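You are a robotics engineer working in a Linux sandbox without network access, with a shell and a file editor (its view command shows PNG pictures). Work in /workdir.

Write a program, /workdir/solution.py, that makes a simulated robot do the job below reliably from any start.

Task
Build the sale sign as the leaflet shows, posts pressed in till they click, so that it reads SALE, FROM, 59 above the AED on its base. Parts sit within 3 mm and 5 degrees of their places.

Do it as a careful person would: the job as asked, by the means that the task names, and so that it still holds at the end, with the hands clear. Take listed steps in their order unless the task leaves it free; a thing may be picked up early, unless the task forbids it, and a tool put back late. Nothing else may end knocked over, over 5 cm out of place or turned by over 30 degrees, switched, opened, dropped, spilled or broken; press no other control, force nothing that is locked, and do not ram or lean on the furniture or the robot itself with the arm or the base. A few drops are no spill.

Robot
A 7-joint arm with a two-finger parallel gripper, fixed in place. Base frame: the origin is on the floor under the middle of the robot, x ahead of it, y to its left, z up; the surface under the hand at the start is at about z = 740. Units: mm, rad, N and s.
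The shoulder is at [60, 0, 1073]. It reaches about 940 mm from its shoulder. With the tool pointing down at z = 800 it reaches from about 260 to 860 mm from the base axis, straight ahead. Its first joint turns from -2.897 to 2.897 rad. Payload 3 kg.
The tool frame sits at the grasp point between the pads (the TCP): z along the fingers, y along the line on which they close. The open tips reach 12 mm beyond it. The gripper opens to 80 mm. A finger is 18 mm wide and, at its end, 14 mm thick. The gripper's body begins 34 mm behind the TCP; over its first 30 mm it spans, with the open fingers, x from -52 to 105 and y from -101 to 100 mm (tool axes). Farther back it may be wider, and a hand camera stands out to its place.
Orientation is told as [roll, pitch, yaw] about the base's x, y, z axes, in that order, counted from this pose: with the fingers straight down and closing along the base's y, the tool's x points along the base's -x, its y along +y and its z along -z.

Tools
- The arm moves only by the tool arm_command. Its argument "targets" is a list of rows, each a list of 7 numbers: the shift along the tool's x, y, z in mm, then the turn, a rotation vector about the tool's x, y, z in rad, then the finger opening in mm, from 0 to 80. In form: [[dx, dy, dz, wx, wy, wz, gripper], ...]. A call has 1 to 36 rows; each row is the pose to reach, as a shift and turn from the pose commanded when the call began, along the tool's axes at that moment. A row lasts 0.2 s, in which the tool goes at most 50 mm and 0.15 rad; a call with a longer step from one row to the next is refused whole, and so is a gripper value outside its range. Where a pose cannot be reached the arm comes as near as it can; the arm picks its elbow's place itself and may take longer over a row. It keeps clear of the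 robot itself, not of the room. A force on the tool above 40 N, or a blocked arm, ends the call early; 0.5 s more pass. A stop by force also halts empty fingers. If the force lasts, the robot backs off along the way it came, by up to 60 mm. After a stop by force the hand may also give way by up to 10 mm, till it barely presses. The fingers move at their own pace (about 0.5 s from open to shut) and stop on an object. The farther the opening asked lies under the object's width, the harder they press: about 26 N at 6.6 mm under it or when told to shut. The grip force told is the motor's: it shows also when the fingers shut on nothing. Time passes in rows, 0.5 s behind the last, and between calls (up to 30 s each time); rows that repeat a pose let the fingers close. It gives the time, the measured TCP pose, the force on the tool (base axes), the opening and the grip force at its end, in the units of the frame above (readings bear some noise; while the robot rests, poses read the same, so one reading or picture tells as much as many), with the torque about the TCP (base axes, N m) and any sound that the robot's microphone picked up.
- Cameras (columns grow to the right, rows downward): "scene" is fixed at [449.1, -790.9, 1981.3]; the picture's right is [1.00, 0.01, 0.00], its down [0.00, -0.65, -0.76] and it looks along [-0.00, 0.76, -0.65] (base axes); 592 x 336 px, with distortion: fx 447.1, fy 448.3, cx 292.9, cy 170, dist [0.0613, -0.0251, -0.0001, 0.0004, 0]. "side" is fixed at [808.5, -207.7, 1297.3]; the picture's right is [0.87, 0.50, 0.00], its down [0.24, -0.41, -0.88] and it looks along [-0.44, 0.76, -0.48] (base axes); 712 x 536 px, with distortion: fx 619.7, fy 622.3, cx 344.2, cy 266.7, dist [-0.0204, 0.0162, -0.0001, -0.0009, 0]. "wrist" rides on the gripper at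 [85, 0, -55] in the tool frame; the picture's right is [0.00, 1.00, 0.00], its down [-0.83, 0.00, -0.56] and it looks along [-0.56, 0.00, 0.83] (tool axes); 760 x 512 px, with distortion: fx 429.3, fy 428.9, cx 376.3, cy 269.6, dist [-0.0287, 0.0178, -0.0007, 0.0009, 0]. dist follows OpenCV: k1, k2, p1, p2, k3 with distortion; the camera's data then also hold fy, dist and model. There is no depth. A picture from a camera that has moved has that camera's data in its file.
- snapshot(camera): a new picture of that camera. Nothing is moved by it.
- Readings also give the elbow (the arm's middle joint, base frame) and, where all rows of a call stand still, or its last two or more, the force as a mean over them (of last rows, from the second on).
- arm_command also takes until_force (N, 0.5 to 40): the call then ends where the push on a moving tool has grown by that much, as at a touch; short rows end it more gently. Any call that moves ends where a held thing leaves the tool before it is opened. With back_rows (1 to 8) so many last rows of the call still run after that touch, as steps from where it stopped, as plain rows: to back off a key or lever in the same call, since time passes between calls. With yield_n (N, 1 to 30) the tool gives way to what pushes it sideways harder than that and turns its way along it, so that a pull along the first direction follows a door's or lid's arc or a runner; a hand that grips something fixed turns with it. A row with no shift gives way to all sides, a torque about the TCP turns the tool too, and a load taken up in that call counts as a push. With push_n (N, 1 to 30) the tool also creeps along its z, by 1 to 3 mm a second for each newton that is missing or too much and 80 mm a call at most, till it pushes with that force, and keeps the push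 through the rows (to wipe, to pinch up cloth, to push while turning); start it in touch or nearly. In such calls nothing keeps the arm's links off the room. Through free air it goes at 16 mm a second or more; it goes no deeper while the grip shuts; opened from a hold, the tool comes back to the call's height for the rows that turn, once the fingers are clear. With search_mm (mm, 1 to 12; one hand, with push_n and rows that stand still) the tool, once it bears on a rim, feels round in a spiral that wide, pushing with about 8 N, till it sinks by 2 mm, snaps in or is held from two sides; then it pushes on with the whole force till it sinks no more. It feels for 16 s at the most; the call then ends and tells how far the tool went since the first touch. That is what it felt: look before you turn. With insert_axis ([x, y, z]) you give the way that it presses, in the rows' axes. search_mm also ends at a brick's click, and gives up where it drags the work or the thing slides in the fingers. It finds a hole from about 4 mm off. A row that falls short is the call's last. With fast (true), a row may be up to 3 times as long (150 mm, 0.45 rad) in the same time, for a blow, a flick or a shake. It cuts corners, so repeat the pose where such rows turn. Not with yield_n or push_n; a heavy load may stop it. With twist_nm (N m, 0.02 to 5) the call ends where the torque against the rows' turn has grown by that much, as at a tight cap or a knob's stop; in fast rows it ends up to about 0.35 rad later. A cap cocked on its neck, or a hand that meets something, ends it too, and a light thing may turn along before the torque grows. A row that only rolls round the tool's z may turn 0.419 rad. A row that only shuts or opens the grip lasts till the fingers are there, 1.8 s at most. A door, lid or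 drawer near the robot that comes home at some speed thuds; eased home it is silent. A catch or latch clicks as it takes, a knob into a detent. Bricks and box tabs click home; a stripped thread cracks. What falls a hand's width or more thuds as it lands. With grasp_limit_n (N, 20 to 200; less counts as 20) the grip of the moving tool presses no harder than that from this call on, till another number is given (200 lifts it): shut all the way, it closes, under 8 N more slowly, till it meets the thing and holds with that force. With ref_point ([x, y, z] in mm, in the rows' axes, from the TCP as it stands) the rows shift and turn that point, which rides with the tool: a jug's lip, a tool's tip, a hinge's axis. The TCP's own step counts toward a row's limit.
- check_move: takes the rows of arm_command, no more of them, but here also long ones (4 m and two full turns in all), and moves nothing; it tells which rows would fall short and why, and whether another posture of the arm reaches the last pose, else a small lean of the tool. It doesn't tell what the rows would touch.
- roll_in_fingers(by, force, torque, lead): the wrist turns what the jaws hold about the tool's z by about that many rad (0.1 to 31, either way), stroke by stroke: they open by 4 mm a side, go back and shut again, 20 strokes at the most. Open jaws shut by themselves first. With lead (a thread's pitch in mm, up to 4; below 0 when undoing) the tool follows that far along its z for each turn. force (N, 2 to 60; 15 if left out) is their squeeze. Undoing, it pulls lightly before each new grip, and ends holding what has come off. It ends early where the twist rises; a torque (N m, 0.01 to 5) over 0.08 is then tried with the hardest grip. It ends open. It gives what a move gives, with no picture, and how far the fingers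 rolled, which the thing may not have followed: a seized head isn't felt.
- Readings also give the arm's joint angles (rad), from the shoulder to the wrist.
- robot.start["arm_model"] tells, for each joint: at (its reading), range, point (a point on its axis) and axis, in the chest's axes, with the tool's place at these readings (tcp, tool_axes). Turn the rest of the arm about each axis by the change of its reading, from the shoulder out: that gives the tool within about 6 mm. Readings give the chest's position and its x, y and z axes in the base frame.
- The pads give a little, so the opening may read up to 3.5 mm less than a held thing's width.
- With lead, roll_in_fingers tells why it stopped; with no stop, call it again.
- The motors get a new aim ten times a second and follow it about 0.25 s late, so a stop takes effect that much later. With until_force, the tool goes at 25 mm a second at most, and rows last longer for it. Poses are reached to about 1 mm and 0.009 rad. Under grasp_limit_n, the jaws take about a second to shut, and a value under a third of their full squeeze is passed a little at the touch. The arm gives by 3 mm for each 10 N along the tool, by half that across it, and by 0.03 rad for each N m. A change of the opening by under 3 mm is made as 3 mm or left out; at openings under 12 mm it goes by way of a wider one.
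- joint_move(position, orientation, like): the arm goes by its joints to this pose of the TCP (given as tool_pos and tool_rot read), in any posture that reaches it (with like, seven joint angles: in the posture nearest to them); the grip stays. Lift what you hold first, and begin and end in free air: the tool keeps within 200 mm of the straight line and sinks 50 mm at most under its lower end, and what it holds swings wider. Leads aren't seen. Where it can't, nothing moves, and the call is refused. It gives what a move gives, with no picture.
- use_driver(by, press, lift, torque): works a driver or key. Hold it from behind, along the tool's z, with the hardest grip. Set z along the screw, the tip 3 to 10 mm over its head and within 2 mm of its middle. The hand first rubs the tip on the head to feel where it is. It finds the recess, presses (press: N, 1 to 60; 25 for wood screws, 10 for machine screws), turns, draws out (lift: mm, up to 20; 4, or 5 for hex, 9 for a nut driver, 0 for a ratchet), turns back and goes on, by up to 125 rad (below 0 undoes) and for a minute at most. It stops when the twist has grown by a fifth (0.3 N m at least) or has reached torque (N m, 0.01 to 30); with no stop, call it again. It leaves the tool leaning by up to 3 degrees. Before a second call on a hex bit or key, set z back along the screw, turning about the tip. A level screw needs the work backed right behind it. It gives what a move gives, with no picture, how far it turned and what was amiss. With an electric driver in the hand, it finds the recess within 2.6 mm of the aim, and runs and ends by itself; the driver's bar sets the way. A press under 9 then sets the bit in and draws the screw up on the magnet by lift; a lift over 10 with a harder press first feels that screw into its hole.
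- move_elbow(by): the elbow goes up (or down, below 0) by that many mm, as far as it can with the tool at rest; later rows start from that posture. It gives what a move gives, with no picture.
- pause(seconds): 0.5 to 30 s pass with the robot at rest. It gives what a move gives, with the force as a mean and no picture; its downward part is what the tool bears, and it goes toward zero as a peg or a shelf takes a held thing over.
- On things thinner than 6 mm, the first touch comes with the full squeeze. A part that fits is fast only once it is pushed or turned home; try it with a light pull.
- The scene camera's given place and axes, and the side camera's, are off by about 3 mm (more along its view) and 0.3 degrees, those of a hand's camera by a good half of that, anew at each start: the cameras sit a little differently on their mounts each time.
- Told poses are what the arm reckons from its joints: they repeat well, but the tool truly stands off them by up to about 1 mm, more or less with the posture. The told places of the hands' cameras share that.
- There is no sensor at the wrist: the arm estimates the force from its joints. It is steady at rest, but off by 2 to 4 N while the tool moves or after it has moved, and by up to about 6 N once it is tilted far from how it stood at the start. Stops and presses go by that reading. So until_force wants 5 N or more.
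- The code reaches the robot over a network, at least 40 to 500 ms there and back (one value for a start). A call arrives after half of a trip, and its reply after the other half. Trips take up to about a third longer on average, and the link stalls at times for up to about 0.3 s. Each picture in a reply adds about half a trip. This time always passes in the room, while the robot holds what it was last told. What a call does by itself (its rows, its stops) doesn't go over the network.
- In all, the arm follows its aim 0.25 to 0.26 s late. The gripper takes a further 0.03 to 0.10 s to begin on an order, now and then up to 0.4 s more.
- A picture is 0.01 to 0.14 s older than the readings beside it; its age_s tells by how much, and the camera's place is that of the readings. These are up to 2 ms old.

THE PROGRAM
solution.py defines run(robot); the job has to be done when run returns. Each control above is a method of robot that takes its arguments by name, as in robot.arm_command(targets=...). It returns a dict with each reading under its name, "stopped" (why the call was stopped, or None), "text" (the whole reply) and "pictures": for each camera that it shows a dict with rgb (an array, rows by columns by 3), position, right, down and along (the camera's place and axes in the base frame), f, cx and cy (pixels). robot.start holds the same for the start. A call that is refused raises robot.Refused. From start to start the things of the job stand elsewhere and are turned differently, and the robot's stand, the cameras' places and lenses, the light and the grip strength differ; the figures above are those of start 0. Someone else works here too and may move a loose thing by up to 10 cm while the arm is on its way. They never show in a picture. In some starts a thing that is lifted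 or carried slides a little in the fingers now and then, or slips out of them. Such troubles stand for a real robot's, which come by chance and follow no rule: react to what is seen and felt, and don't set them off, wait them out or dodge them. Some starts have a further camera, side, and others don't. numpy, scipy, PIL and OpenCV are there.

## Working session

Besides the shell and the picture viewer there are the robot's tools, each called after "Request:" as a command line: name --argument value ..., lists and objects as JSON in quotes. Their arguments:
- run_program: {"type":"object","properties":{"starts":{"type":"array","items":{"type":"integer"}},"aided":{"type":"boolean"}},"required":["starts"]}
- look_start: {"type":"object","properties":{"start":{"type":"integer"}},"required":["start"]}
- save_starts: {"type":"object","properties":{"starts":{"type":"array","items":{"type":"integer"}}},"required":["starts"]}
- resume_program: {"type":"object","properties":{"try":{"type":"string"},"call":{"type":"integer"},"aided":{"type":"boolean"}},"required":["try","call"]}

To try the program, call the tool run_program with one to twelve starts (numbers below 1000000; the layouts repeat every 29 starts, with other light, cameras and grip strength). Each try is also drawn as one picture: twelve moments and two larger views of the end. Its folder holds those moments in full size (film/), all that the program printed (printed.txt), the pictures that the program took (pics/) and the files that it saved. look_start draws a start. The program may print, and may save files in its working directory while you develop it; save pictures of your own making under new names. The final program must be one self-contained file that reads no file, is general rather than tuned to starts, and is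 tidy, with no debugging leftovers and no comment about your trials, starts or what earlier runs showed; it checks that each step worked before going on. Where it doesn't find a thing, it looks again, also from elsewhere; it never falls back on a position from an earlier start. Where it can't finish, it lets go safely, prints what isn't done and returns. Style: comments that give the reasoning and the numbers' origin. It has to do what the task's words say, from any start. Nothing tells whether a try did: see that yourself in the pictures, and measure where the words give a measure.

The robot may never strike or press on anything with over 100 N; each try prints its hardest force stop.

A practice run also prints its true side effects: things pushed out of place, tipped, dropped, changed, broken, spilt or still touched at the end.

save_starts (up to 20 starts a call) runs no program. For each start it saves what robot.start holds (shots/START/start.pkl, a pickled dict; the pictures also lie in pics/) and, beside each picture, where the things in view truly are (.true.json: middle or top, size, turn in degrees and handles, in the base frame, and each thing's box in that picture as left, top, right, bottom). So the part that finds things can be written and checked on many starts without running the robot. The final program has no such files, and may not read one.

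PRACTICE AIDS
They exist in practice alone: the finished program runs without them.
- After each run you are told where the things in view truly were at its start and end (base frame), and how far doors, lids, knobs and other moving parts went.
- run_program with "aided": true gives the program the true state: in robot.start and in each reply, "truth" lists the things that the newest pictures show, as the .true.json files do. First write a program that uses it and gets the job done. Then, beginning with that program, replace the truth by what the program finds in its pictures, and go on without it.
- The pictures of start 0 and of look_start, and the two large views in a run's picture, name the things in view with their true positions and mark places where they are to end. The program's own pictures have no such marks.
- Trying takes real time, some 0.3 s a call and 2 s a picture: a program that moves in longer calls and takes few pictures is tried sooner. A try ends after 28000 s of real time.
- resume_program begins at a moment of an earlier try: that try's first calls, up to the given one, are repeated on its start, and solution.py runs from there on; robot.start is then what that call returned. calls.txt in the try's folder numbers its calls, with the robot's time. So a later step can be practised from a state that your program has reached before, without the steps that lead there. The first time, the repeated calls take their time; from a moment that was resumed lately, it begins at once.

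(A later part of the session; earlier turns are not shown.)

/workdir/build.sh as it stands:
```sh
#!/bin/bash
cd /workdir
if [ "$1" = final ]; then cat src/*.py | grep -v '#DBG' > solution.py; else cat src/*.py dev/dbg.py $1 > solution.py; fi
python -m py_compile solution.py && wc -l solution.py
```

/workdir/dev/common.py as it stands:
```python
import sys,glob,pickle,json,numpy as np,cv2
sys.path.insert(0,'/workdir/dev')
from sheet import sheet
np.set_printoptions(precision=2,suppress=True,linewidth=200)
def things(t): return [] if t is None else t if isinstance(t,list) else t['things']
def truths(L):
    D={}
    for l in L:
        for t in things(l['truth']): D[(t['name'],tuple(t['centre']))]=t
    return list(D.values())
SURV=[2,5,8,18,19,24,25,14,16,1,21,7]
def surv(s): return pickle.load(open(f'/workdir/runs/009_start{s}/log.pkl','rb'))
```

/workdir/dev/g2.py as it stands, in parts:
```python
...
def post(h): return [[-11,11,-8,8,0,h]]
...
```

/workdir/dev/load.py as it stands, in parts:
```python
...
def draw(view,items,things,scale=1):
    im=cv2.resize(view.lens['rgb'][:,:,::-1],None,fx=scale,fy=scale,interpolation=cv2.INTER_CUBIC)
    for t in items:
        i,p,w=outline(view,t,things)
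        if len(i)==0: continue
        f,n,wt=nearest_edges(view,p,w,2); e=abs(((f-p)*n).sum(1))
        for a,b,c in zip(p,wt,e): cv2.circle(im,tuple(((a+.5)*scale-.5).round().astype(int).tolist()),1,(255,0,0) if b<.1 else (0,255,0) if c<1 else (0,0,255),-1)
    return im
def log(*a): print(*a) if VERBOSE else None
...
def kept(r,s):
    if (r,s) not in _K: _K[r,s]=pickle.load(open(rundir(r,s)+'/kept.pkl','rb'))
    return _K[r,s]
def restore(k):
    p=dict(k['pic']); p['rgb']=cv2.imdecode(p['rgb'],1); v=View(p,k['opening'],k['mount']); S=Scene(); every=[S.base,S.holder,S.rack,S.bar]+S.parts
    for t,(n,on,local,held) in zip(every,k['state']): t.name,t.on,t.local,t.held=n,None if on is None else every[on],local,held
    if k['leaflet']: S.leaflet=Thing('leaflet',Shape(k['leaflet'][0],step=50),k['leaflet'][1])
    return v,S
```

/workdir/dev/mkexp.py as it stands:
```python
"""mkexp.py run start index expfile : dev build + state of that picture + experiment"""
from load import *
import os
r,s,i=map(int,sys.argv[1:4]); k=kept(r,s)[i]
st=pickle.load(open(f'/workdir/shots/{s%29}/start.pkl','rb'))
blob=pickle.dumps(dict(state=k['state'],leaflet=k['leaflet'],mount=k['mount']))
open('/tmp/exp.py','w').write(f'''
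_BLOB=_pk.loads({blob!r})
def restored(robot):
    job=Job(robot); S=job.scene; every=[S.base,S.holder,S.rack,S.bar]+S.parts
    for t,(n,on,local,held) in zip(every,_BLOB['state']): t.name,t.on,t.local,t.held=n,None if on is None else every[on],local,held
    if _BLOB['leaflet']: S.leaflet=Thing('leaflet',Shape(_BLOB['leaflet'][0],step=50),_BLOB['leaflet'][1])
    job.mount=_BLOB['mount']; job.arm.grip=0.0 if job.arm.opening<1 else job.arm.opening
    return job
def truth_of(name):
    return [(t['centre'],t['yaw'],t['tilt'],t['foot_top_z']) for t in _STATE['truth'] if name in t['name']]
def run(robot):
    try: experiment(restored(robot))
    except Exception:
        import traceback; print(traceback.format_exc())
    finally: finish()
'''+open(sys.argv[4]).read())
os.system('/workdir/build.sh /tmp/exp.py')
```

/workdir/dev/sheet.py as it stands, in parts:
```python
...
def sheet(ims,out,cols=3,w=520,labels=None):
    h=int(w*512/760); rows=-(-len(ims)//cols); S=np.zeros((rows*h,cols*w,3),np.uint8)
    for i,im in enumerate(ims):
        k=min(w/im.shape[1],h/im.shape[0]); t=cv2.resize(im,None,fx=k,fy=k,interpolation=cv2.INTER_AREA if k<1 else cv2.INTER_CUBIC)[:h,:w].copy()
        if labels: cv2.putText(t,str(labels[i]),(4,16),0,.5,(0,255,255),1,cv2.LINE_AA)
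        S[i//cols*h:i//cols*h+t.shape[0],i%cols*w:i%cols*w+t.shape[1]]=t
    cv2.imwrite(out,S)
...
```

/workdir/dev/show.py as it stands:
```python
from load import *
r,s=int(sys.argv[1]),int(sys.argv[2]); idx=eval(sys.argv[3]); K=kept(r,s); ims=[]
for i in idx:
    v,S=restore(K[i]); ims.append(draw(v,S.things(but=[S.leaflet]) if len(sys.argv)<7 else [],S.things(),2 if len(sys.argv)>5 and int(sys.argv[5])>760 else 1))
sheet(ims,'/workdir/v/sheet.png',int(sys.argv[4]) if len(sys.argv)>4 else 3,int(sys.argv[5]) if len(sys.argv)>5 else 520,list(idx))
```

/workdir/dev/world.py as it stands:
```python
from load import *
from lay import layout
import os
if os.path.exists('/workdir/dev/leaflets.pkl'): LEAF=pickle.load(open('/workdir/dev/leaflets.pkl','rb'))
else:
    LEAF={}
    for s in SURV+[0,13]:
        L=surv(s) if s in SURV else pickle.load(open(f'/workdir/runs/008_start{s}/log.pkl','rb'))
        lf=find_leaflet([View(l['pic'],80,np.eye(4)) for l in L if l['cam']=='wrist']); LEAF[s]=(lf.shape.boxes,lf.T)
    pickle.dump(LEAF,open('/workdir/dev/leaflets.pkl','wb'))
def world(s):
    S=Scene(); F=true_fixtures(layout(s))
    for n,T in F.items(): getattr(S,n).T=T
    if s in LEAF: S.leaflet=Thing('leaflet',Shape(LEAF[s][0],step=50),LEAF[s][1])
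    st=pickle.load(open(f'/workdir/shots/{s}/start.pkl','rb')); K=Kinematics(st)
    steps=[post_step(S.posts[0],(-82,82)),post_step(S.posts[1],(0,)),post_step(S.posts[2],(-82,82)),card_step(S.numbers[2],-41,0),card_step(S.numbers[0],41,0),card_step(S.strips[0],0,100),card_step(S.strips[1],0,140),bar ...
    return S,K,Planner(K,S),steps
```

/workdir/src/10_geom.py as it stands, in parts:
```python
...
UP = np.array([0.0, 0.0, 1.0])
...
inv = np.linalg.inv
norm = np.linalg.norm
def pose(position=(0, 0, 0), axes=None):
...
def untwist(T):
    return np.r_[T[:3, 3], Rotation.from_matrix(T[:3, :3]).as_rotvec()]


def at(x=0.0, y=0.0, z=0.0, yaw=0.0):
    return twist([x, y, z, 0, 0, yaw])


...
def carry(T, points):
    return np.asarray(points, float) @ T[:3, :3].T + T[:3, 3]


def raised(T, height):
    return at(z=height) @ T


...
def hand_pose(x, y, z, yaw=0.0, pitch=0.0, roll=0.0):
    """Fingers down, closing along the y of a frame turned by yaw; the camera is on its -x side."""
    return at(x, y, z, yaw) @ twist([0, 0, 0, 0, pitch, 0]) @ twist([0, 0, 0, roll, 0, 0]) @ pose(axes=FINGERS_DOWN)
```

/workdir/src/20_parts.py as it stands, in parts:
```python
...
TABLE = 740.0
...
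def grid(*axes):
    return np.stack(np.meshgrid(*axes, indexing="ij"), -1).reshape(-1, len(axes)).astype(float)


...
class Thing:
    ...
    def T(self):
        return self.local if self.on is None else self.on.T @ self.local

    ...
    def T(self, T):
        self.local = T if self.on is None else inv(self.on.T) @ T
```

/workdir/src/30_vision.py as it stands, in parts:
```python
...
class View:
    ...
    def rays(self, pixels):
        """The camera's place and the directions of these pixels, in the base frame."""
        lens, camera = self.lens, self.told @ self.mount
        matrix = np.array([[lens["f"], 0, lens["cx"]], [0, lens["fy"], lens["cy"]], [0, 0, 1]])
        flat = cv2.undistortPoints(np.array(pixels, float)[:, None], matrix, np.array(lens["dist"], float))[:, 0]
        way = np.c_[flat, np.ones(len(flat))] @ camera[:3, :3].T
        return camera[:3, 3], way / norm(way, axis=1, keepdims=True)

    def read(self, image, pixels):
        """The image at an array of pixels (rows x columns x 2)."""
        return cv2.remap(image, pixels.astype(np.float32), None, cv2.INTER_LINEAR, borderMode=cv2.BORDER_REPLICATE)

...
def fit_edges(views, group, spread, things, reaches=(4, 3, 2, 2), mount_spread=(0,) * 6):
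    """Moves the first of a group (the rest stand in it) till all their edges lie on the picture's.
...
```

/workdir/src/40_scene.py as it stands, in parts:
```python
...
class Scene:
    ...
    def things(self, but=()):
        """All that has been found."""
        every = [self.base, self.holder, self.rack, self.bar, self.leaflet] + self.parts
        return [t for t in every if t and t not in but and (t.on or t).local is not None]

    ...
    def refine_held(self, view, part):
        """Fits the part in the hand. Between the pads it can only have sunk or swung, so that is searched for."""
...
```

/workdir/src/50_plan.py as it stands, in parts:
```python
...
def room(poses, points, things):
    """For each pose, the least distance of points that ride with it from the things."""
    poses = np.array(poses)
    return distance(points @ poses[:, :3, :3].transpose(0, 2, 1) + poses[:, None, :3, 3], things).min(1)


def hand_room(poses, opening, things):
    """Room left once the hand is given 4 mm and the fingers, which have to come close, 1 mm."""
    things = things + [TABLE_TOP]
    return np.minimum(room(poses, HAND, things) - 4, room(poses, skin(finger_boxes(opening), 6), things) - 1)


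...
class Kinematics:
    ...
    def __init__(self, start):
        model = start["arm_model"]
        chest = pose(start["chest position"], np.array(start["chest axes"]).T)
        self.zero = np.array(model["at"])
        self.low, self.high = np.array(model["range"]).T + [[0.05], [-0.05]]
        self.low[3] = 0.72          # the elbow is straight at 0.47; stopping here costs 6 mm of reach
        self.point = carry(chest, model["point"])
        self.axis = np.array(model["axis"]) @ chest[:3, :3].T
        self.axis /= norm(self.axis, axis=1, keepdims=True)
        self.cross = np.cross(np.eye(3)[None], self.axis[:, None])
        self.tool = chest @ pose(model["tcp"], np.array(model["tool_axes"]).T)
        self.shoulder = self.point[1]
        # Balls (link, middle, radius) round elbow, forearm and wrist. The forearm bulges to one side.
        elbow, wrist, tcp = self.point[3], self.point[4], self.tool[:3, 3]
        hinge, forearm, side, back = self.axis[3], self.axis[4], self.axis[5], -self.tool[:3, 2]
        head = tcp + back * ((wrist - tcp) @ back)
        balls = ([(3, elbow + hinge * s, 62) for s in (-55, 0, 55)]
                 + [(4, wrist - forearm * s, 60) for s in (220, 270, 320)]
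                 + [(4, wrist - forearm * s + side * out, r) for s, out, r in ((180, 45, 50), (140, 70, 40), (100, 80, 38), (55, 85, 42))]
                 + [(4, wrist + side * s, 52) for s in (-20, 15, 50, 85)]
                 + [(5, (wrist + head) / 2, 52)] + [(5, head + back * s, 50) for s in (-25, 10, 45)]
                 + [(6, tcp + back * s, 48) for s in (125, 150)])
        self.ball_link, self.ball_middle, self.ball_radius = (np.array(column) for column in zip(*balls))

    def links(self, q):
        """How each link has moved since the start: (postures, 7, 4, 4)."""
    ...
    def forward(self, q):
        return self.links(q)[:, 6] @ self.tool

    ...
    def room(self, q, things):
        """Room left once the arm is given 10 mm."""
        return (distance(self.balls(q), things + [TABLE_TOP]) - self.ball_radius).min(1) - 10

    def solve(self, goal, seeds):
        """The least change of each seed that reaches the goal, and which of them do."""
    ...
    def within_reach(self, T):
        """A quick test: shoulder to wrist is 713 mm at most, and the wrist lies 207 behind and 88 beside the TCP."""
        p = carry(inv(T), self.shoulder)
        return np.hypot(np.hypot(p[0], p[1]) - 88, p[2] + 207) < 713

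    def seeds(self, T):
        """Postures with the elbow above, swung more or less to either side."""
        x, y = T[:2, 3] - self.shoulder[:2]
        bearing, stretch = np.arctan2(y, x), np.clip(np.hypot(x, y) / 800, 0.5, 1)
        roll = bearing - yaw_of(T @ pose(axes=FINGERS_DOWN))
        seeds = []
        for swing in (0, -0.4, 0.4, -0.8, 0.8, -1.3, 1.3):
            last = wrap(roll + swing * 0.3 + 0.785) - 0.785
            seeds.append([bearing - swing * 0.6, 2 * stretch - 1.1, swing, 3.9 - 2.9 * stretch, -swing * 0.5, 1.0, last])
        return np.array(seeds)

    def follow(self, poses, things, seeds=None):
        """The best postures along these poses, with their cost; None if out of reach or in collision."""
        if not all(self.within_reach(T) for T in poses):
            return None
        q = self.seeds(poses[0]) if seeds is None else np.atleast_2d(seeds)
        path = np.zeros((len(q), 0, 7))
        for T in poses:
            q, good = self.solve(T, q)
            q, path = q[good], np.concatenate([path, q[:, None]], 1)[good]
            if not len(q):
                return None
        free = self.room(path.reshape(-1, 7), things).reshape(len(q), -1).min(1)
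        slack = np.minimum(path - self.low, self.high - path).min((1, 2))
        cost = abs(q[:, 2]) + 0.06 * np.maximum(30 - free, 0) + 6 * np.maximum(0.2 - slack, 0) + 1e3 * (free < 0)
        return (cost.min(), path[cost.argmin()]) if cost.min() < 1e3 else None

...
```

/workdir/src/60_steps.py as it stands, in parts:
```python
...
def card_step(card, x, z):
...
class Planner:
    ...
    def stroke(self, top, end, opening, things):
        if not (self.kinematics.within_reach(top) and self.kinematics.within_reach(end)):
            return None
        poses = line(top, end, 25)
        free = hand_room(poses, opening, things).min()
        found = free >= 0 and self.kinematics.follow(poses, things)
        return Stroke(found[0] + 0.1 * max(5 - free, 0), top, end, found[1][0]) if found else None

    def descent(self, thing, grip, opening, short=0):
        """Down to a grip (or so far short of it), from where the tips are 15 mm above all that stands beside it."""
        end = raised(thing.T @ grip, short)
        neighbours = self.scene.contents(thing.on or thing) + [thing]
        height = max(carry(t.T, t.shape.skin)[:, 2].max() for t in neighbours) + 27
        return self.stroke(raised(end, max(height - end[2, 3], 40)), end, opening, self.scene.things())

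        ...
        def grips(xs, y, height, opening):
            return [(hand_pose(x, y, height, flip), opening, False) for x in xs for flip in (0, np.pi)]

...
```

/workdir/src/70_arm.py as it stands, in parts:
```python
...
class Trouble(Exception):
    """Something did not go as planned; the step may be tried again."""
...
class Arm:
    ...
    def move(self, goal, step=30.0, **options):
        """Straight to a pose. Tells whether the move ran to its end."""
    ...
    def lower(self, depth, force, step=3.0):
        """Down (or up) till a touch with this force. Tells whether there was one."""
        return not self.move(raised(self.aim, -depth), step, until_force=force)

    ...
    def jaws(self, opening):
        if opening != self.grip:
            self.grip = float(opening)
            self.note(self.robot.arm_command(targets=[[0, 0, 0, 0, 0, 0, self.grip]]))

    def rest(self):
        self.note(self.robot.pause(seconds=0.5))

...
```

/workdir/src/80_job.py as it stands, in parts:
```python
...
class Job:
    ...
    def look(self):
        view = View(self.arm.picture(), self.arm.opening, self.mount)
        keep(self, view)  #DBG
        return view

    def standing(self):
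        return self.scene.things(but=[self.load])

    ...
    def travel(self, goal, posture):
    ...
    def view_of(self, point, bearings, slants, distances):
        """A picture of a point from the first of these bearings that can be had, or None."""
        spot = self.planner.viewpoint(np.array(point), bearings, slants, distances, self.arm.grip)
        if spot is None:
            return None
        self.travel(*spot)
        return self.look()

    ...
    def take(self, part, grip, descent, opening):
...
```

```bash
cd /workdir/dev && python -c "
from load import *
print(cv2.__version__, hasattr(cv2,'createLineSegmentDetector'))
ims=[];lab=[]
for r,s,idx in ((13,14,(14,15)),(13,10,(-4,-3)),(13,13,(-4,-3))):
    for i in idx:
        v,S=restore(kept(r,s)[i]); ims.append(v.lens['rgb'][:,:,::-1].copy()); lab.append(f'{r}_{s}:{i}')
sheet(ims,'/workdir/v/sheet.png',2,760,lab)
for t in kept(13,14)[15]['truth']: print({k:v for k,v in t.items() if k not in ('box',)})
"
```

```text
4.12.0 True
{'name': 'sign base', 'centre': [400.0, 472.0, 757.0], 'size': [220.0, 100.0, 34.0], 'yaw': -127.0, 'tilt': 0, 'foot_top_z': [740.0, 774.0]}
{'name': 'number nine card', 'centre': [285.0, 775.0, 798.0], 'size': [70.0, 3.0, 100.0], 'yaw': -58.0, 'tilt': 0, 'foot_top_z': [748.0, 848.0]}
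{'name': 'number five card', 'centre': [375.0, 630.0, 798.0], 'size': [70.0, 3.0, 100.0], 'yaw': -58.0, 'tilt': 0, 'foot_top_z': [748.0, 848.0]}
{'name': 'red word strip', 'centre': [229.0, 628.0, 768.0], 'size': [152.0, 3.0, 40.0], 'yaw': -58.0, 'tilt': 0, 'foot_top_z': [748.0, 788.0]}
{'name': 'white word strip', 'centre': [280.0, 660.0, 773.0], 'size': [152.0, 3.0, 50.0], 'yaw': -58.0, 'tilt': 0, 'foot_top_z': [748.0, 798.0]}
{'name': 'black top bar', 'centre': [590.0, 597.0, 748.0], 'size': [196.0, 22.0, 16.0], 'yaw': 119.0, 'tilt': 0, 'foot_top_z': [740.0, 756.0]}
{'name': 'long post', 'centre': [541.0, 523.0, 751.0], 'size': [22.0, 16.0, 223.0], 'yaw': 111.0, 'tilt': 90, 'foot_top_z': [740.0, 762.0]}
{'name': 'short post', 'centre': [634.0, 326.0, 809.0], 'size': [22.0, 16.0, 116.0], 'yaw': -24.0, 'tilt': 0, 'foot_top_z': [751.0, 867.0]}
{'name': 'long post', 'centre': [744.0, 277.0, 862.0], 'size': [22.0, 16.0, 223.0], 'yaw': -24.0, 'tilt': 0, 'foot_top_z': [751.0, 974.0]}
{'name': 'post holder', 'centre': [689.0, 302.0, 754.0], 'size': [200.0, 70.0, 29.0], 'yaw': -24.0, 'tilt': 0, 'foot_top_z': [740.0, 769.0]}
{'name': 'sale sign leaflet', 'centre': [815.0, 664.0, 873.0], 'size': [420.0, 193.0, 265.0], 'yaw': -42.0, 'tilt': 0, 'foot_top_z': [740.0, 1005.0]}
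```

View /workdir/v/sheet.png

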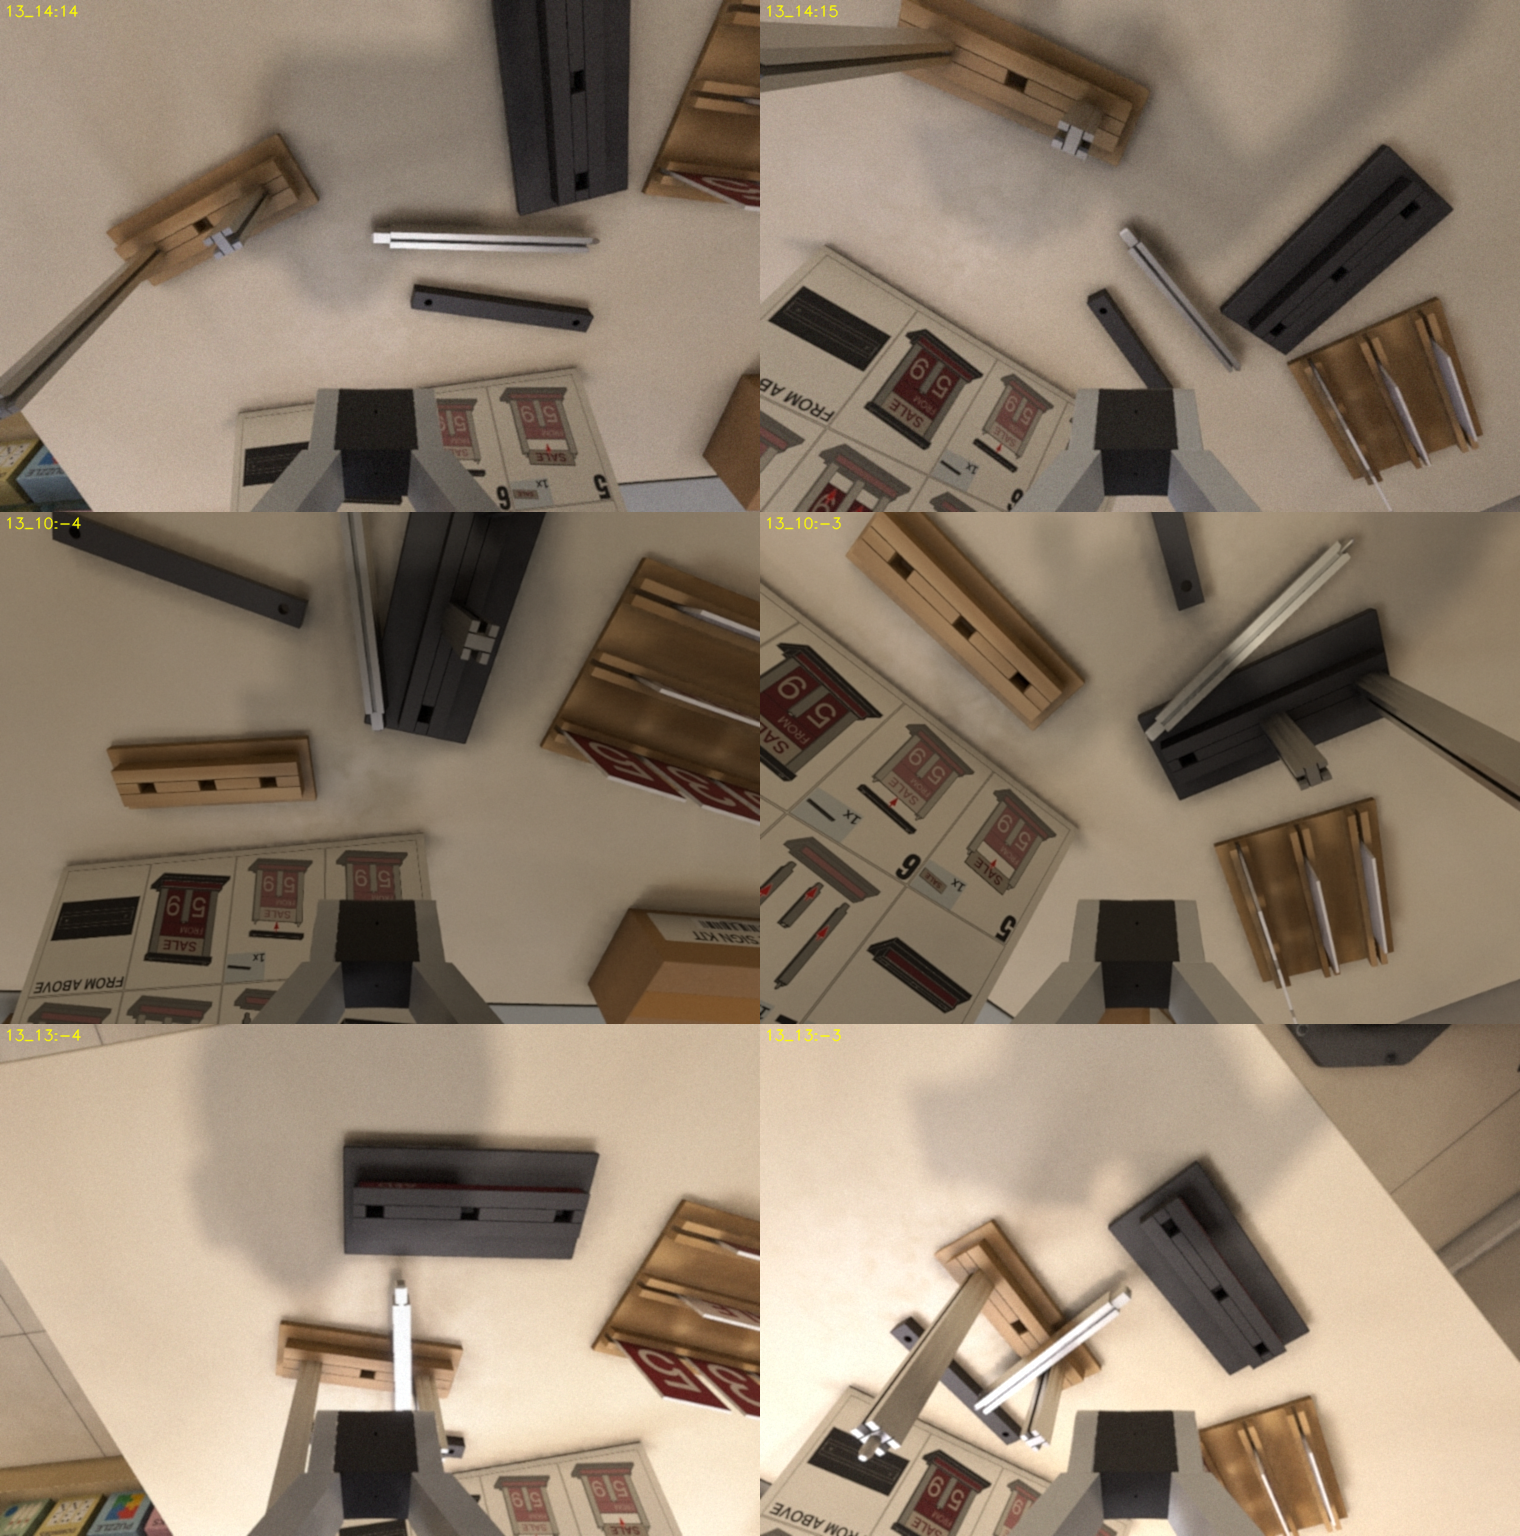

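```bash
cd /workdir/dev && cat > t_ly.py <<'E'
from load import *
K=kept(13,14); views=[restore(K[i])[0] for i in (14,15,16)]; S=restore(K[16])[1]
eye,w=views[0].rays([(375,238),(598,240)]); P=eye+w*((751-eye[2])/w[:,2:]); print(P,norm(P[1]-P[0]))
z=(P[1]-P[0])/norm(P[1]-P[0]); post=S.posts[0]; post.on=None
post.local=pose(P[0]+18*z,np.array([UP,np.cross(z,UP),z]).T)
print(fit_edges(views,[post],(3,3,3,.03,.03,.1),S.things(),(6,4,3,2,2)),repr(post.T.round(4).tolist()))
sheet([draw(v,[post],S.things(),2)[200:800,500:1400] for v in views[:2]],'/workdir/v/sheet.png',2,760,[0,1])
E
python t_ly.py
```

```text
[[607.2  438.49 751.  ]
 [473.35 611.43 751.  ]] 218.68954805938847
(0.7730755087908379, 1522) [[-0.2251, 0.7724, -0.594, 598.0423], [-0.1623, 0.5714, 0.8045, 449.2757], [0.9607, 0.2775, -0.0033, 751.5491], [0.0, 0.0, 0.0, 1.0]]
```

View /workdir/v/sheet.png

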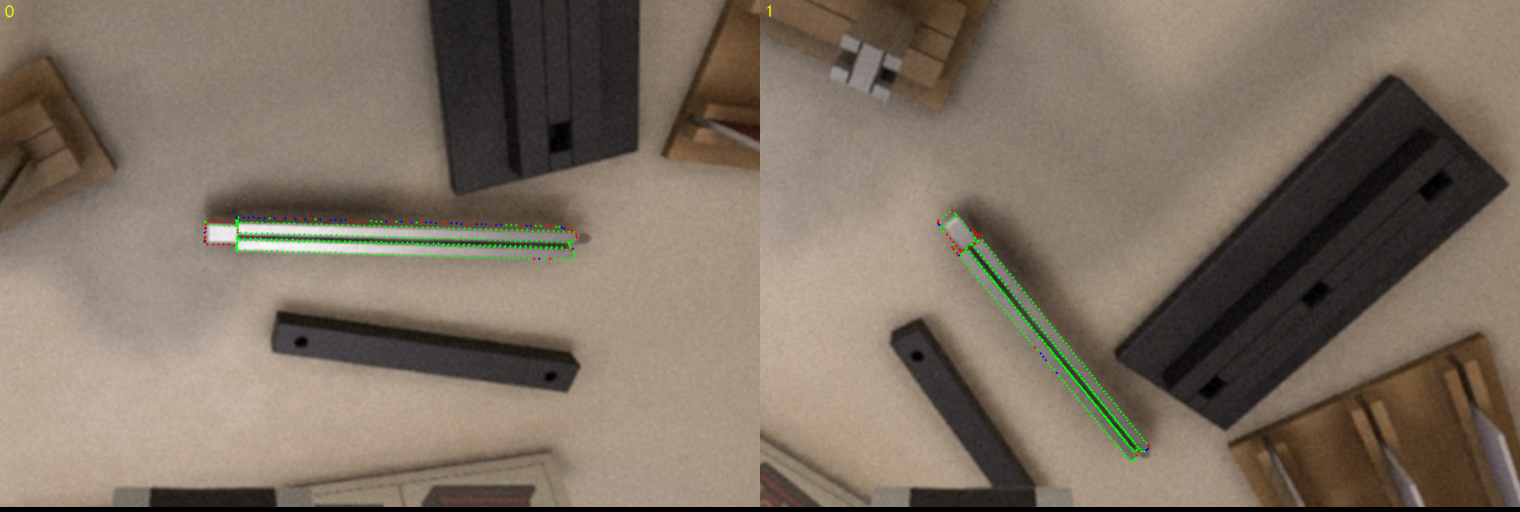

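```bash
cd /workdir/dev && cat > exp2.py <<'E'
def go(job,T):
    f=job.kinematics.follow([T],job.standing())
    if f is None:
        q,good=job.kinematics.solve(T,job.kinematics.seeds(T)); log('no follow',good,job.kinematics.room(q,job.standing())); raise Trouble('unreachable')
    job.travel(T,f[1][0])
def stand_options(job,part,grip,local_list,opening):
    S=job.scene; out=[]
    for T in local_list:
        end=T@grip
        st=job.planner.stroke(raised(end,40),end,opening,S.things(but=[part]))
        if st: out.append((st.cost,st,T))
    log('options',len(out),len(local_list))
    return min(out,key=lambda o:o[0])
def experiment(job):
    S,arm=job.scene,job.arm; post=S.posts[0]; post.on=None; post.held=False
    z=np.array([-0.594,0.8045,0]); post.local=pose((598,449.3,751),np.array([UP,np.cross(z,UP),z]).T)
    arm.jaws(40)
    # tool z: down and towards the tenon; camera up
    c=np.sqrt(.5); tz=np.array([-c,0,-c]); tx=np.array([c,0,-c]); 
    grip=pose((6,0,177),np.array([tx,np.cross(tz,tx),tz]).T)
    end=post.T@grip; log('room',hand_room([end],40,S.things()),end[:3,3])
    go(job,raised(end,60)); v=job.look()
    log('fit',fit_edges([v],[post],(1,2,2,.01,.005,0),S.things(),(6,4,3,2)),post.T[:3,3])
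    arm.move(post.T@grip,6,until_force=10); v=job.look(); arm.jaws(0); log('grip',arm.opening,arm.force)
    post.held=True; post.local=inv(v.hand)@post.local; job.load=post
    arm.move(raised(arm.aim,60),6); v=job.look(); log(truth_of('long post'),arm.force)
    b=post.T; log('held',job.scene.refine_held(v,post),untwist(post.T@inv(b))*(1,1,1,1e3,1e3,1e3))
    spots=[at(x,y,TABLE+18,yaw) for x,y in ((560,180),(500,120),(600,100)) for yaw in np.arange(0,6.28,0.4)]
    _,st,T=stand_options(job,post,inv(post.T),spots,40)
    job.travel(st.top,st.posture); v=job.look(); log(truth_of('long post'))
    b=post.T; log('held',job.scene.refine_held(v,post),untwist(post.T@inv(b))*(1,1,1,1e3,1e3,1e3))
    arm.move(raised(T@inv(post.T),5),6); v=job.look()
    log('touch',arm.lower(12,5,1),arm.force,untwist(inv(T)@arm.T@post.T)*(1,1,1,1e3,1e3,1e3))
    arm.jaws(40); arm.rest(); v=job.look(); log(truth_of('long post'))
    post.held=False; post.local=T; job.load=None
    arm.move(raised(arm.aim,70),10); job.look(); log(truth_of('long post'))
    # card
    five=next(c for c in S.numbers if c.name=='5'); step=card_step(five,-41,0)
    grip=step.grips[0][1]; d=job.planner.descent(five,grip,22); job.take(five,grip,d,22)
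    go(job,hand_pose(400,230,TABLE+110,0.5,pitch=0.5)); arm.jaws(80); five.held=False; five.local=None; job.load=None
    arm.rest(); arm.rest()
    job.view_of([400,230,TABLE],[0.5],(0.3,),(330,)); log(truth_of('five'))
    job.view_of([400,230,TABLE],[1.5],(0.3,),(330,)); log(truth_of('five'))
E
python mkexp.py 13 14 16 exp2.py
```

```text
1577 solution.py
```

Request:
resume_program --try "013_start14" --call 57 --aided true

```text
start 14: the program ran to its end; ended at 126 s after 10 calls; force stops 0; side effects: none; picture: runs/014_start14/film.png
truly, at the start (base frame, mm): sign base middle [400.0, 472.0, 757.0], turned -127.0 degrees; number nine card middle [285.0, 775.0, 798.0], turned -58.0 degrees; number five card middle [375.0, 630.0, 798.0], turned -58.0 degrees; red word strip middle [229.0, 628.0, 768.0], turned -58.0 degrees; white word strip middle [280.0, 660.0, 773.0], turned -58.0 degrees; black top bar middle [590.0, 597.0, 748.0], turned 119.0 degrees; long post middle [689.0, 302.0, 862.0], turned -24.0 degrees; short post middle [634.0, 326.0, 809.0], turned -24.0 degrees; long post middle [744.0, 277.0, 862.0], turned -24.0 degrees; post holder middle [689.0, 302.0, 754.0], turned -24.0 degrees
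truly, at the end (base frame, mm): sign base middle [400.0, 472.0, 757.0], turned -127.0 degrees; number nine card middle [285.0, 775.0, 798.0], turned -58.0 degrees; number five card middle [372.0, 630.0, 798.0], turned -58.0 degrees; red word strip middle [229.0, 628.0, 768.0], turned -58.0 degrees; white word strip middle [280.0, 660.0, 773.0], turned -58.0 degrees; black top bar middle [590.0, 597.0, 748.0], turned 119.0 degrees; long post middle [541.0, 523.0, 751.0], turned 111.0 degrees; short post middle [634.0, 326.0, 809.0], turned -24.0 degrees; long post middle [744.0, 277.0, 862.0], turned -24.0 degrees; number three card middle [330.0, 703.0, 798.0], turned -58.0 degrees; card rack middle [277.0, 670.0, 751.0], turned -58.0 degrees; sale sign leaflet middle [815.0, 664.0, 873.0], turned -42.0 degrees; post holder middle [689.0, 302.0, 754.0], turned -24.0 degrees
Traceback (most recent call last):
  File "solution.py", line 1531, in run
    try: experiment(restored(robot))
         ~~~~~~~~~~^^^^^^^^^^^^^^^^^
  File "solution.py", line 1564, in experiment
    job.travel(st.top,st.posture); v=job.look(); log(truth_of('long post'))
    ~~~~~~~~~~^^^^^^^^^^^^^^^^^^^
  File "solution.py", line 1110, in travel
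    self.went(arm.move(at(*rise) @ arm.aim))
    ~~~~~~~~~^^^^^^^^^^^^^^^^^^^^^^^^^^^^^^^
  File "solution.py", line 1097, in went
    raise Trouble(f"the {part.name} slipped out of the fingers")
<run_path>.Trouble: the first long post slipped out of the fingers
```

```bash
cd /workdir/dev && cat ../runs/014_start14/log.txt | cut -c1-260; python show.py 14 14 "range(3)" 3 520
```

```text
  107 #-1   !! (taken)
  108 #-1 room [-5.41] [492.9 591.7 757.0]
  108 #-1 way 2 (1068 842) [1.11 1.27 0.01 0.73 -0.69 1.57 -0.93]
  114 #0 fit (0.30 438) [598.6 450.4 751.0]
  118 #1 grip 0.00 [1.90 -0.40 2.80]
  121 #2 (((541.00 523.00 751.00) 111.00 90 (740.00 762.00)) ((744.00 277.00 862.00) -24.00 0 (751.00 974.00))) [1.90 0.50 1.10]
  121 #2 held (0.50 0.52) [0.33 -2.38 -1.71]
  121 #2 held 0.50 [0.34 -1.06 -0.18 7.20 2.73 10.7]
  121 #2 options 44 48
  121 #2 way 2 (1014 975) [0.31 0.50 0.00 1.62 -0.08 1.82 -3.24]
```

View /workdir/v/sheet.png

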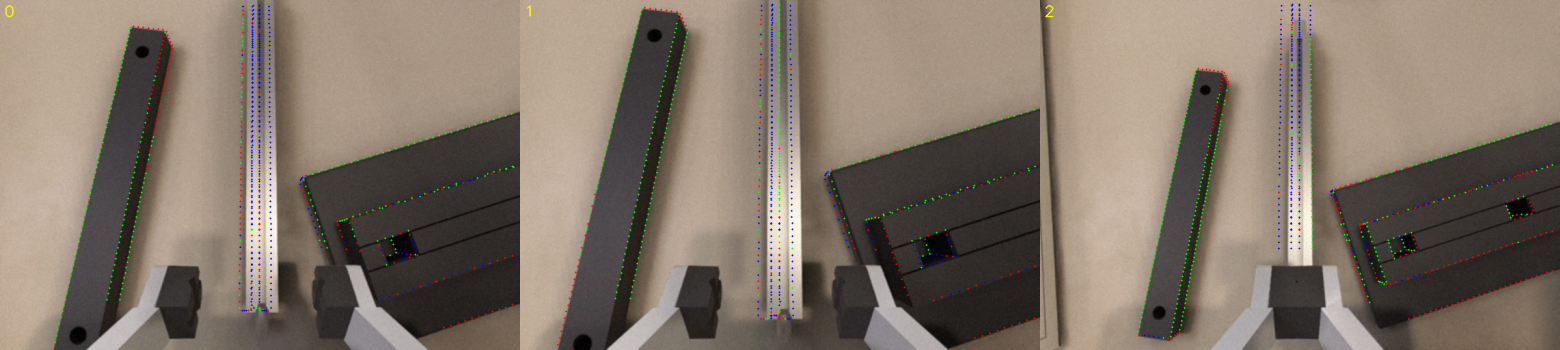

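```bash
cd /workdir/dev && python - <<'E'
s=open('exp2.py').read()
s=s.replace('''    arm.jaws(40)
    # tool z''','''    arm.jaws(36)
    tz=np.array([-1.,0,0]); tx=np.array([0,0,-1.]); grip=pose((4,0,90),np.array([tx,np.cross(tz,tx),tz]).T)
    end=post.T@grip; log('room',hand_room([end],36,S.things()),end[:3,3])
    go(job,raised(end,60)); arm.move(end,6,until_force=10); arm.jaws(0); log('grip',arm.opening,arm.force)
    post.held=True; post.local=inv(grip); job.load=post; arm.move(raised(arm.aim,40),6); log(arm.force); job.look()
    z=np.array([-0.8,-0.6,0]); T=pose((620,190,751),np.array([UP,np.cross(z,UP),z]).T)
    go(job,raised(T@grip,30)); arm.lower(40,6); arm.jaws(40); post.held=False; post.local=T; job.load=None; arm.move(raised(arm.aim,50))
    v=job.look(); log(truth_of('long post'))
    # tool z''')
s=s.replace("((560,180),(500,120),(600,100))","((560,130),(500,120),(600,100))")
open('exp2.py','w').write(s)
E
python mkexp.py 13 14 16 exp2.py
```

```text
1584 solution.py
```

Request:
resume_program --try "013_start14" --call 57 --aided true

```text
start 14: the program ran to its end; ended at 143 s after 14 calls; force stops 0; side effects: none; picture: runs/015_start14/film.png
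truly, at the start (base frame, mm): sign base middle [400.0, 472.0, 757.0], turned -127.0 degrees; number nine card middle [285.0, 775.0, 798.0], turned -58.0 degrees; number five card middle [375.0, 630.0, 798.0], turned -58.0 degrees; red word strip middle [229.0, 628.0, 768.0], turned -58.0 degrees; white word strip middle [280.0, 660.0, 773.0], turned -58.0 degrees; black top bar middle [590.0, 597.0, 748.0], turned 119.0 degrees; long post middle [689.0, 302.0, 862.0], turned -24.0 degrees; short post middle [634.0, 326.0, 809.0], turned -24.0 degrees; long post middle [744.0, 277.0, 862.0], turned -24.0 degrees; post holder middle [689.0, 302.0, 754.0], turned -24.0 degrees
truly, at the end (base frame, mm): sign base middle [400.0, 472.0, 757.0], turned -127.0 degrees; number nine card middle [285.0, 775.0, 798.0], turned -58.0 degrees; number five card middle [375.0, 630.0, 798.0], turned -58.0 degrees; red word strip middle [229.0, 628.0, 768.0], turned -58.0 degrees; white word strip middle [280.0, 660.0, 773.0], turned -58.0 degrees; black top bar middle [590.0, 597.0, 748.0], turned 119.0 degrees; long post middle [547.0, 135.0, 751.0], turned -143.0 degrees; short post middle [634.0, 326.0, 809.0], turned -24.0 degrees; long post middle [744.0, 277.0, 862.0], turned -24.0 degrees; post holder middle [689.0, 302.0, 754.0], turned -24.0 degrees
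Traceback (most recent call last):
  File "solution.py", line 1531, in run
    try: experiment(restored(robot))
         ~~~~~~~~~~^^^^^^^^^^^^^^^^^
  File "solution.py", line 1563, in experiment
    go(job,raised(end,60)); v=job.look()
    ~~^^^^^^^^^^^^^^^^^^^^
  File "solution.py", line 1538, in go
    q,good=job.kinematics.solve(T,job.kinematics.seeds(T)); log('no follow',good,job.kinematics.room(q,job.standing())); raise Trouble('unreachable')
                                                                                                                         ^^^^^^^^^^^^^^^^^^^^^^^^^^^^
<run_path>.Trouble: unreachable
```

```bash
cd /workdir/dev && cat ../runs/015_start14/log.txt | cut -c1-260; python show.py 15 14 "range(len(kept(15,14)))" 4 400
```

```text
  107 #-1   !! (taken)
  108 #-1 room [2.00] [544.5 521.7 755.0]
  108 #-1 way 2 (1068 815) [0.82 0.83 0.00 1.50 0.00 0.81 -1.38]
  118 #-1 grip 15.90 [-1.00 0.60 1.90]
  121 #-1 [0.00 -1.00 -1.20]
  121 #0 way 2 (795 985) [-0.03 0.46 0.26 2.34 -0.32 0.37 -3.29]
  142 #1 (((547.00 135.00 751.00) -143.00 90 (740.00 762.00)) ((744.00 277.00 862.00) -24.00 0 (751.00 974.00)))
  142 #1 room [1.15] [478.4 83.8 757.0]
  142 #1 no follow [0.00 0.00 0.00 0.00 0.00 0.00 0.00] [48.0 48.0 48.0 48.0 48.0 48.0 48.0]
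```

View /workdir/v/sheet.png

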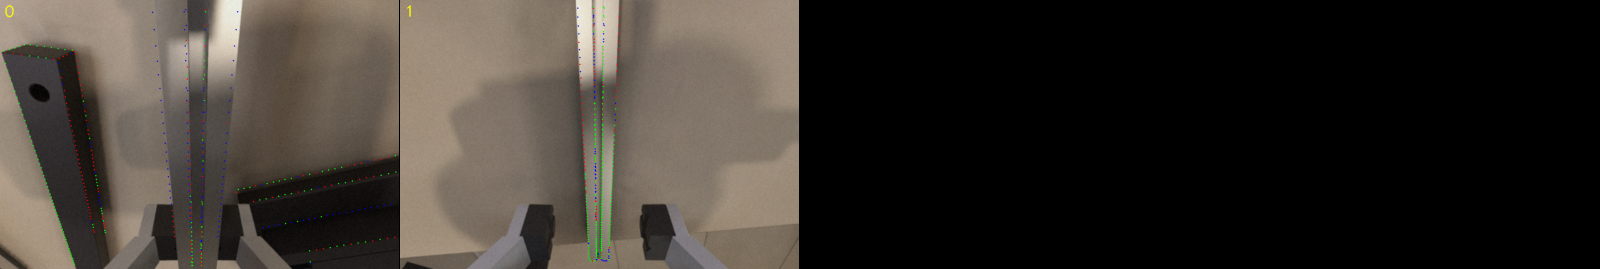

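```bash
cd /workdir/dev && python -c "
from load import *
st=pickle.load(open('/workdir/shots/0/start.pkl','rb')); print(st['arm_model']['range'])
import os
L=sorted(int(d) for d in os.listdir('/workdir/shots')); print(L)
ims=[pickle.load(open(f'/workdir/shots/{s}/start.pkl','rb'))['pictures']['scene']['rgb'][:,:,::-1].copy() for s in (0,14,2,5,19,24)]
sheet(ims,'/workdir/v/sheet.png',3,540,[0,14,2,5,19,24])
"
```

```text
[[-2.86234, 2.86234], [-1.72788, 1.72788], [-2.86234, 2.86234], [0.10472, 3.03687], [-2.86234, 2.86234], [-0.57596, 3.12414], [-3.64774, 2.07694]]
[0, 1, 2, 3, 4, 5, 6, 7, 8, 9, 10, 11, 12, 13, 14, 15, 16, 17, 18, 19, 20, 21, 22, 23, 24, 25, 26, 27, 28, 29, 30, 31, 32, 33, 34, 35, 36, 37, 38, 39]
```

View /workdir/v/sheet.png

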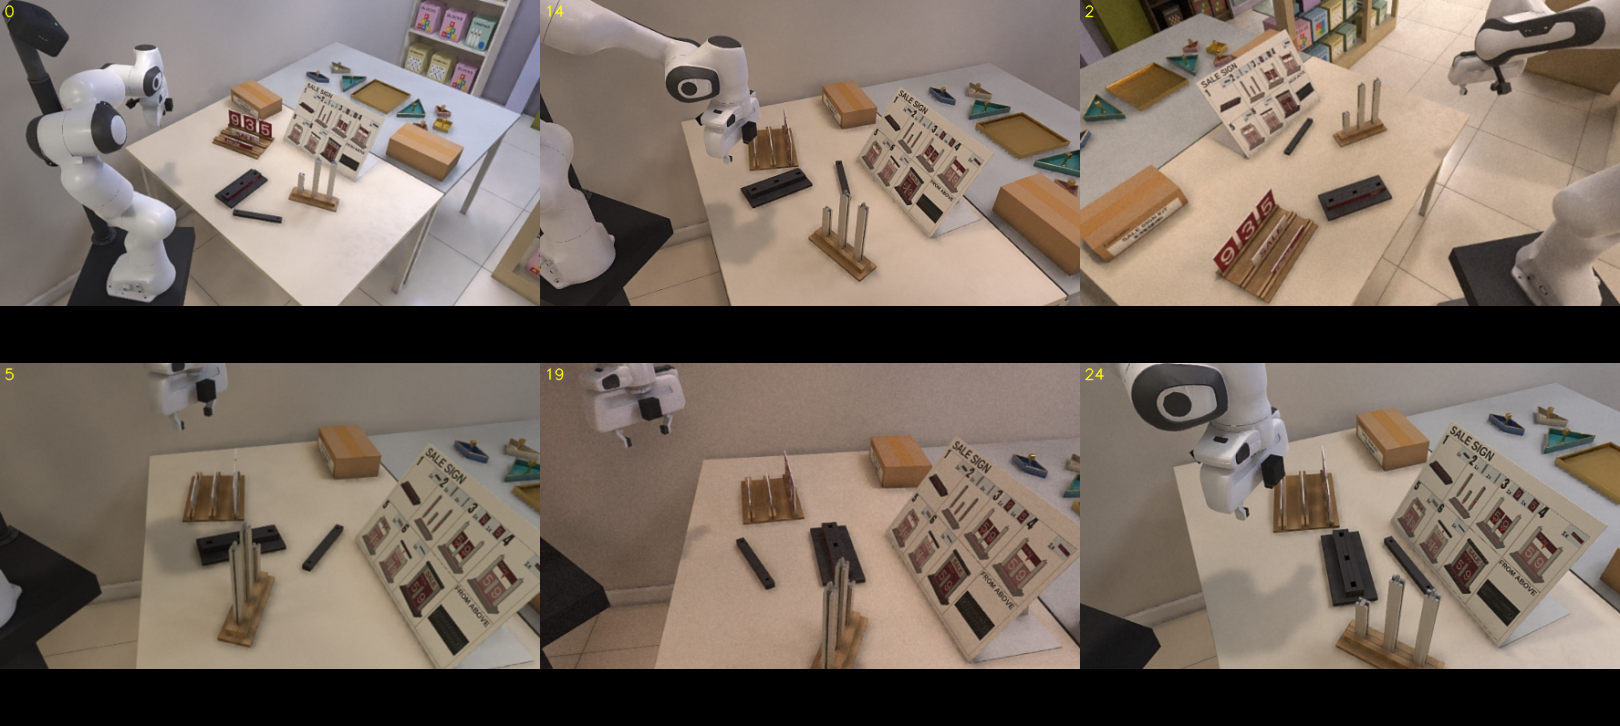

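```bash
cd /workdir && python - <<'E'
s=open('src/50_plan.py').read()
old=s[s.index("    def seeds(self, T):"):s.index("    def follow(self")]
new='''    def seeds(self, T):
        """Postures with the elbow above, swung more or less to either side, and the wrist bent to suit."""
        x, y, z = carry(T, [0, 0, -207]) - self.shoulder
        stretch = np.clip(np.hypot(x, y) / 800, 0.4, 1)
        q = np.array([[np.arctan2(y, x) - swing * 0.6, 2 * stretch - 1.1 - (z + 50) / 600, swing, 3.9 - 2.9 * stretch, 0, 0, 0]
                      for swing in (0, -0.4, 0.4, -0.8, 0.8, -1.3, 1.3)])
        wanted = self.links(q)[:, 3, :3, :3].transpose(0, 2, 1) @ T[:3, :3]
        q[:, 4:] = self.bends[(wanted.reshape(-1, 9) @ self.bent.T).argmax(1)]
        return q

'''
s=s.replace(old,new)
s=s.replace('''        # Balls (link''','''        # A table of the wrist's three joints, and how each entry turns the tool.
        self.bends = grid(*np.linspace(self.low, self.high, 16).T[4:])
        self.bent = self.forward(np.c_[np.tile(self.zero[:4], (len(self.bends), 1)), self.bends])[:, :3, :3].reshape(-1, 9)
        # Balls (link''')
open('src/50_plan.py','w').write(s)
s=open('dev/exp2.py').read()
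s=s.replace("z=np.array([-0.8,-0.6,0]); T=pose((620,190,751)","z=np.array([0.6,-0.8,0]); T=pose((480,240,751)")
s=s.replace("((560,130),(500,120),(600,100))","((520,220),(560,150),(480,260))")
s=s.replace("hand_pose(400,230,TABLE+110,0.5,pitch=0.5)","hand_pose(540,470,TABLE+110,-0.9,pitch=0.5)").replace("[400,230,TABLE]","[540,470,TABLE]")
open('dev/exp2.py','w').write(s)
E
cd dev && cat > t_seed.py <<'E'
from world import *
S,K,P,steps=world(14); rng=np.random.default_rng(0)
for tilt in (0,0.8,1.57):
    n=m=0
    for i in range(150):
        b=rng.uniform(0,1.4); r=rng.uniform(450,780); T=hand_pose(r*np.cos(b),r*np.sin(b),rng.uniform(800,950),rng.uniform(-3.14,3.14),tilt*rng.choice([-1,1]))
        if not K.within_reach(T): continue
        a=K.solve(T,K.seeds(T))[1].any()
        Q=rng.uniform(K.low,K.high,(100,7)); Q[:,2]*=.4; Q[:,0]=b; Q[:,1]=0.5; q,g=K.solve(T,Q); 
        n+=a; m+=a or g.any()
    print(tilt,n,m)
E
python t_seed.py; python mkexp.py 13 14 16 exp2.py
```

```text
0 150 150
0.8 137 137
1.57 113 113
1586 solution.py
```

Request:
resume_program --try "013_start14" --call 57 --aided true

```text
start 14: the program ran to its end; ended at 217 s after 55 calls; force stops 0; side effects: none; picture: runs/016_start14/film.png
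truly, at the start (base frame, mm): sign base middle [400.0, 472.0, 757.0], turned -127.0 degrees; number nine card middle [285.0, 775.0, 798.0], turned -58.0 degrees; number five card middle [375.0, 630.0, 798.0], turned -58.0 degrees; red word strip middle [229.0, 628.0, 768.0], turned -58.0 degrees; white word strip middle [280.0, 660.0, 773.0], turned -58.0 degrees; black top bar middle [590.0, 597.0, 748.0], turned 119.0 degrees; long post middle [689.0, 302.0, 862.0], turned -24.0 degrees; short post middle [634.0, 326.0, 809.0], turned -24.0 degrees; long post middle [744.0, 277.0, 862.0], turned -24.0 degrees; post holder middle [689.0, 302.0, 754.0], turned -24.0 degrees
truly, at the end (base frame, mm): sign base middle [400.0, 472.0, 757.0], turned -127.0 degrees; number nine card middle [285.0, 775.0, 798.0], turned -58.0 degrees; number five card middle [556.0, 525.0, 749.0], turned -62.0 degrees; red word strip middle [229.0, 628.0, 768.0], turned -58.0 degrees; white word strip middle [280.0, 660.0, 773.0], turned -58.0 degrees; black top bar middle [591.0, 598.0, 748.0], turned 119.0 degrees; long post middle [581.0, 255.0, 767.0], turned 65.0 degrees; short post middle [635.0, 330.0, 809.0], turned -26.0 degrees; long post middle [743.0, 279.0, 862.0], turned -26.0 degrees; post holder middle [689.0, 305.0, 754.0], turned -26.0 degrees; number three card middle [330.0, 703.0, 798.0], turned -58.0 degrees; sale sign leaflet middle [815.0, 664.0, 873.0], turned -42.0 degrees; card rack middle [277.0, 670.0, 751.0], turned -58.0 degrees
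```

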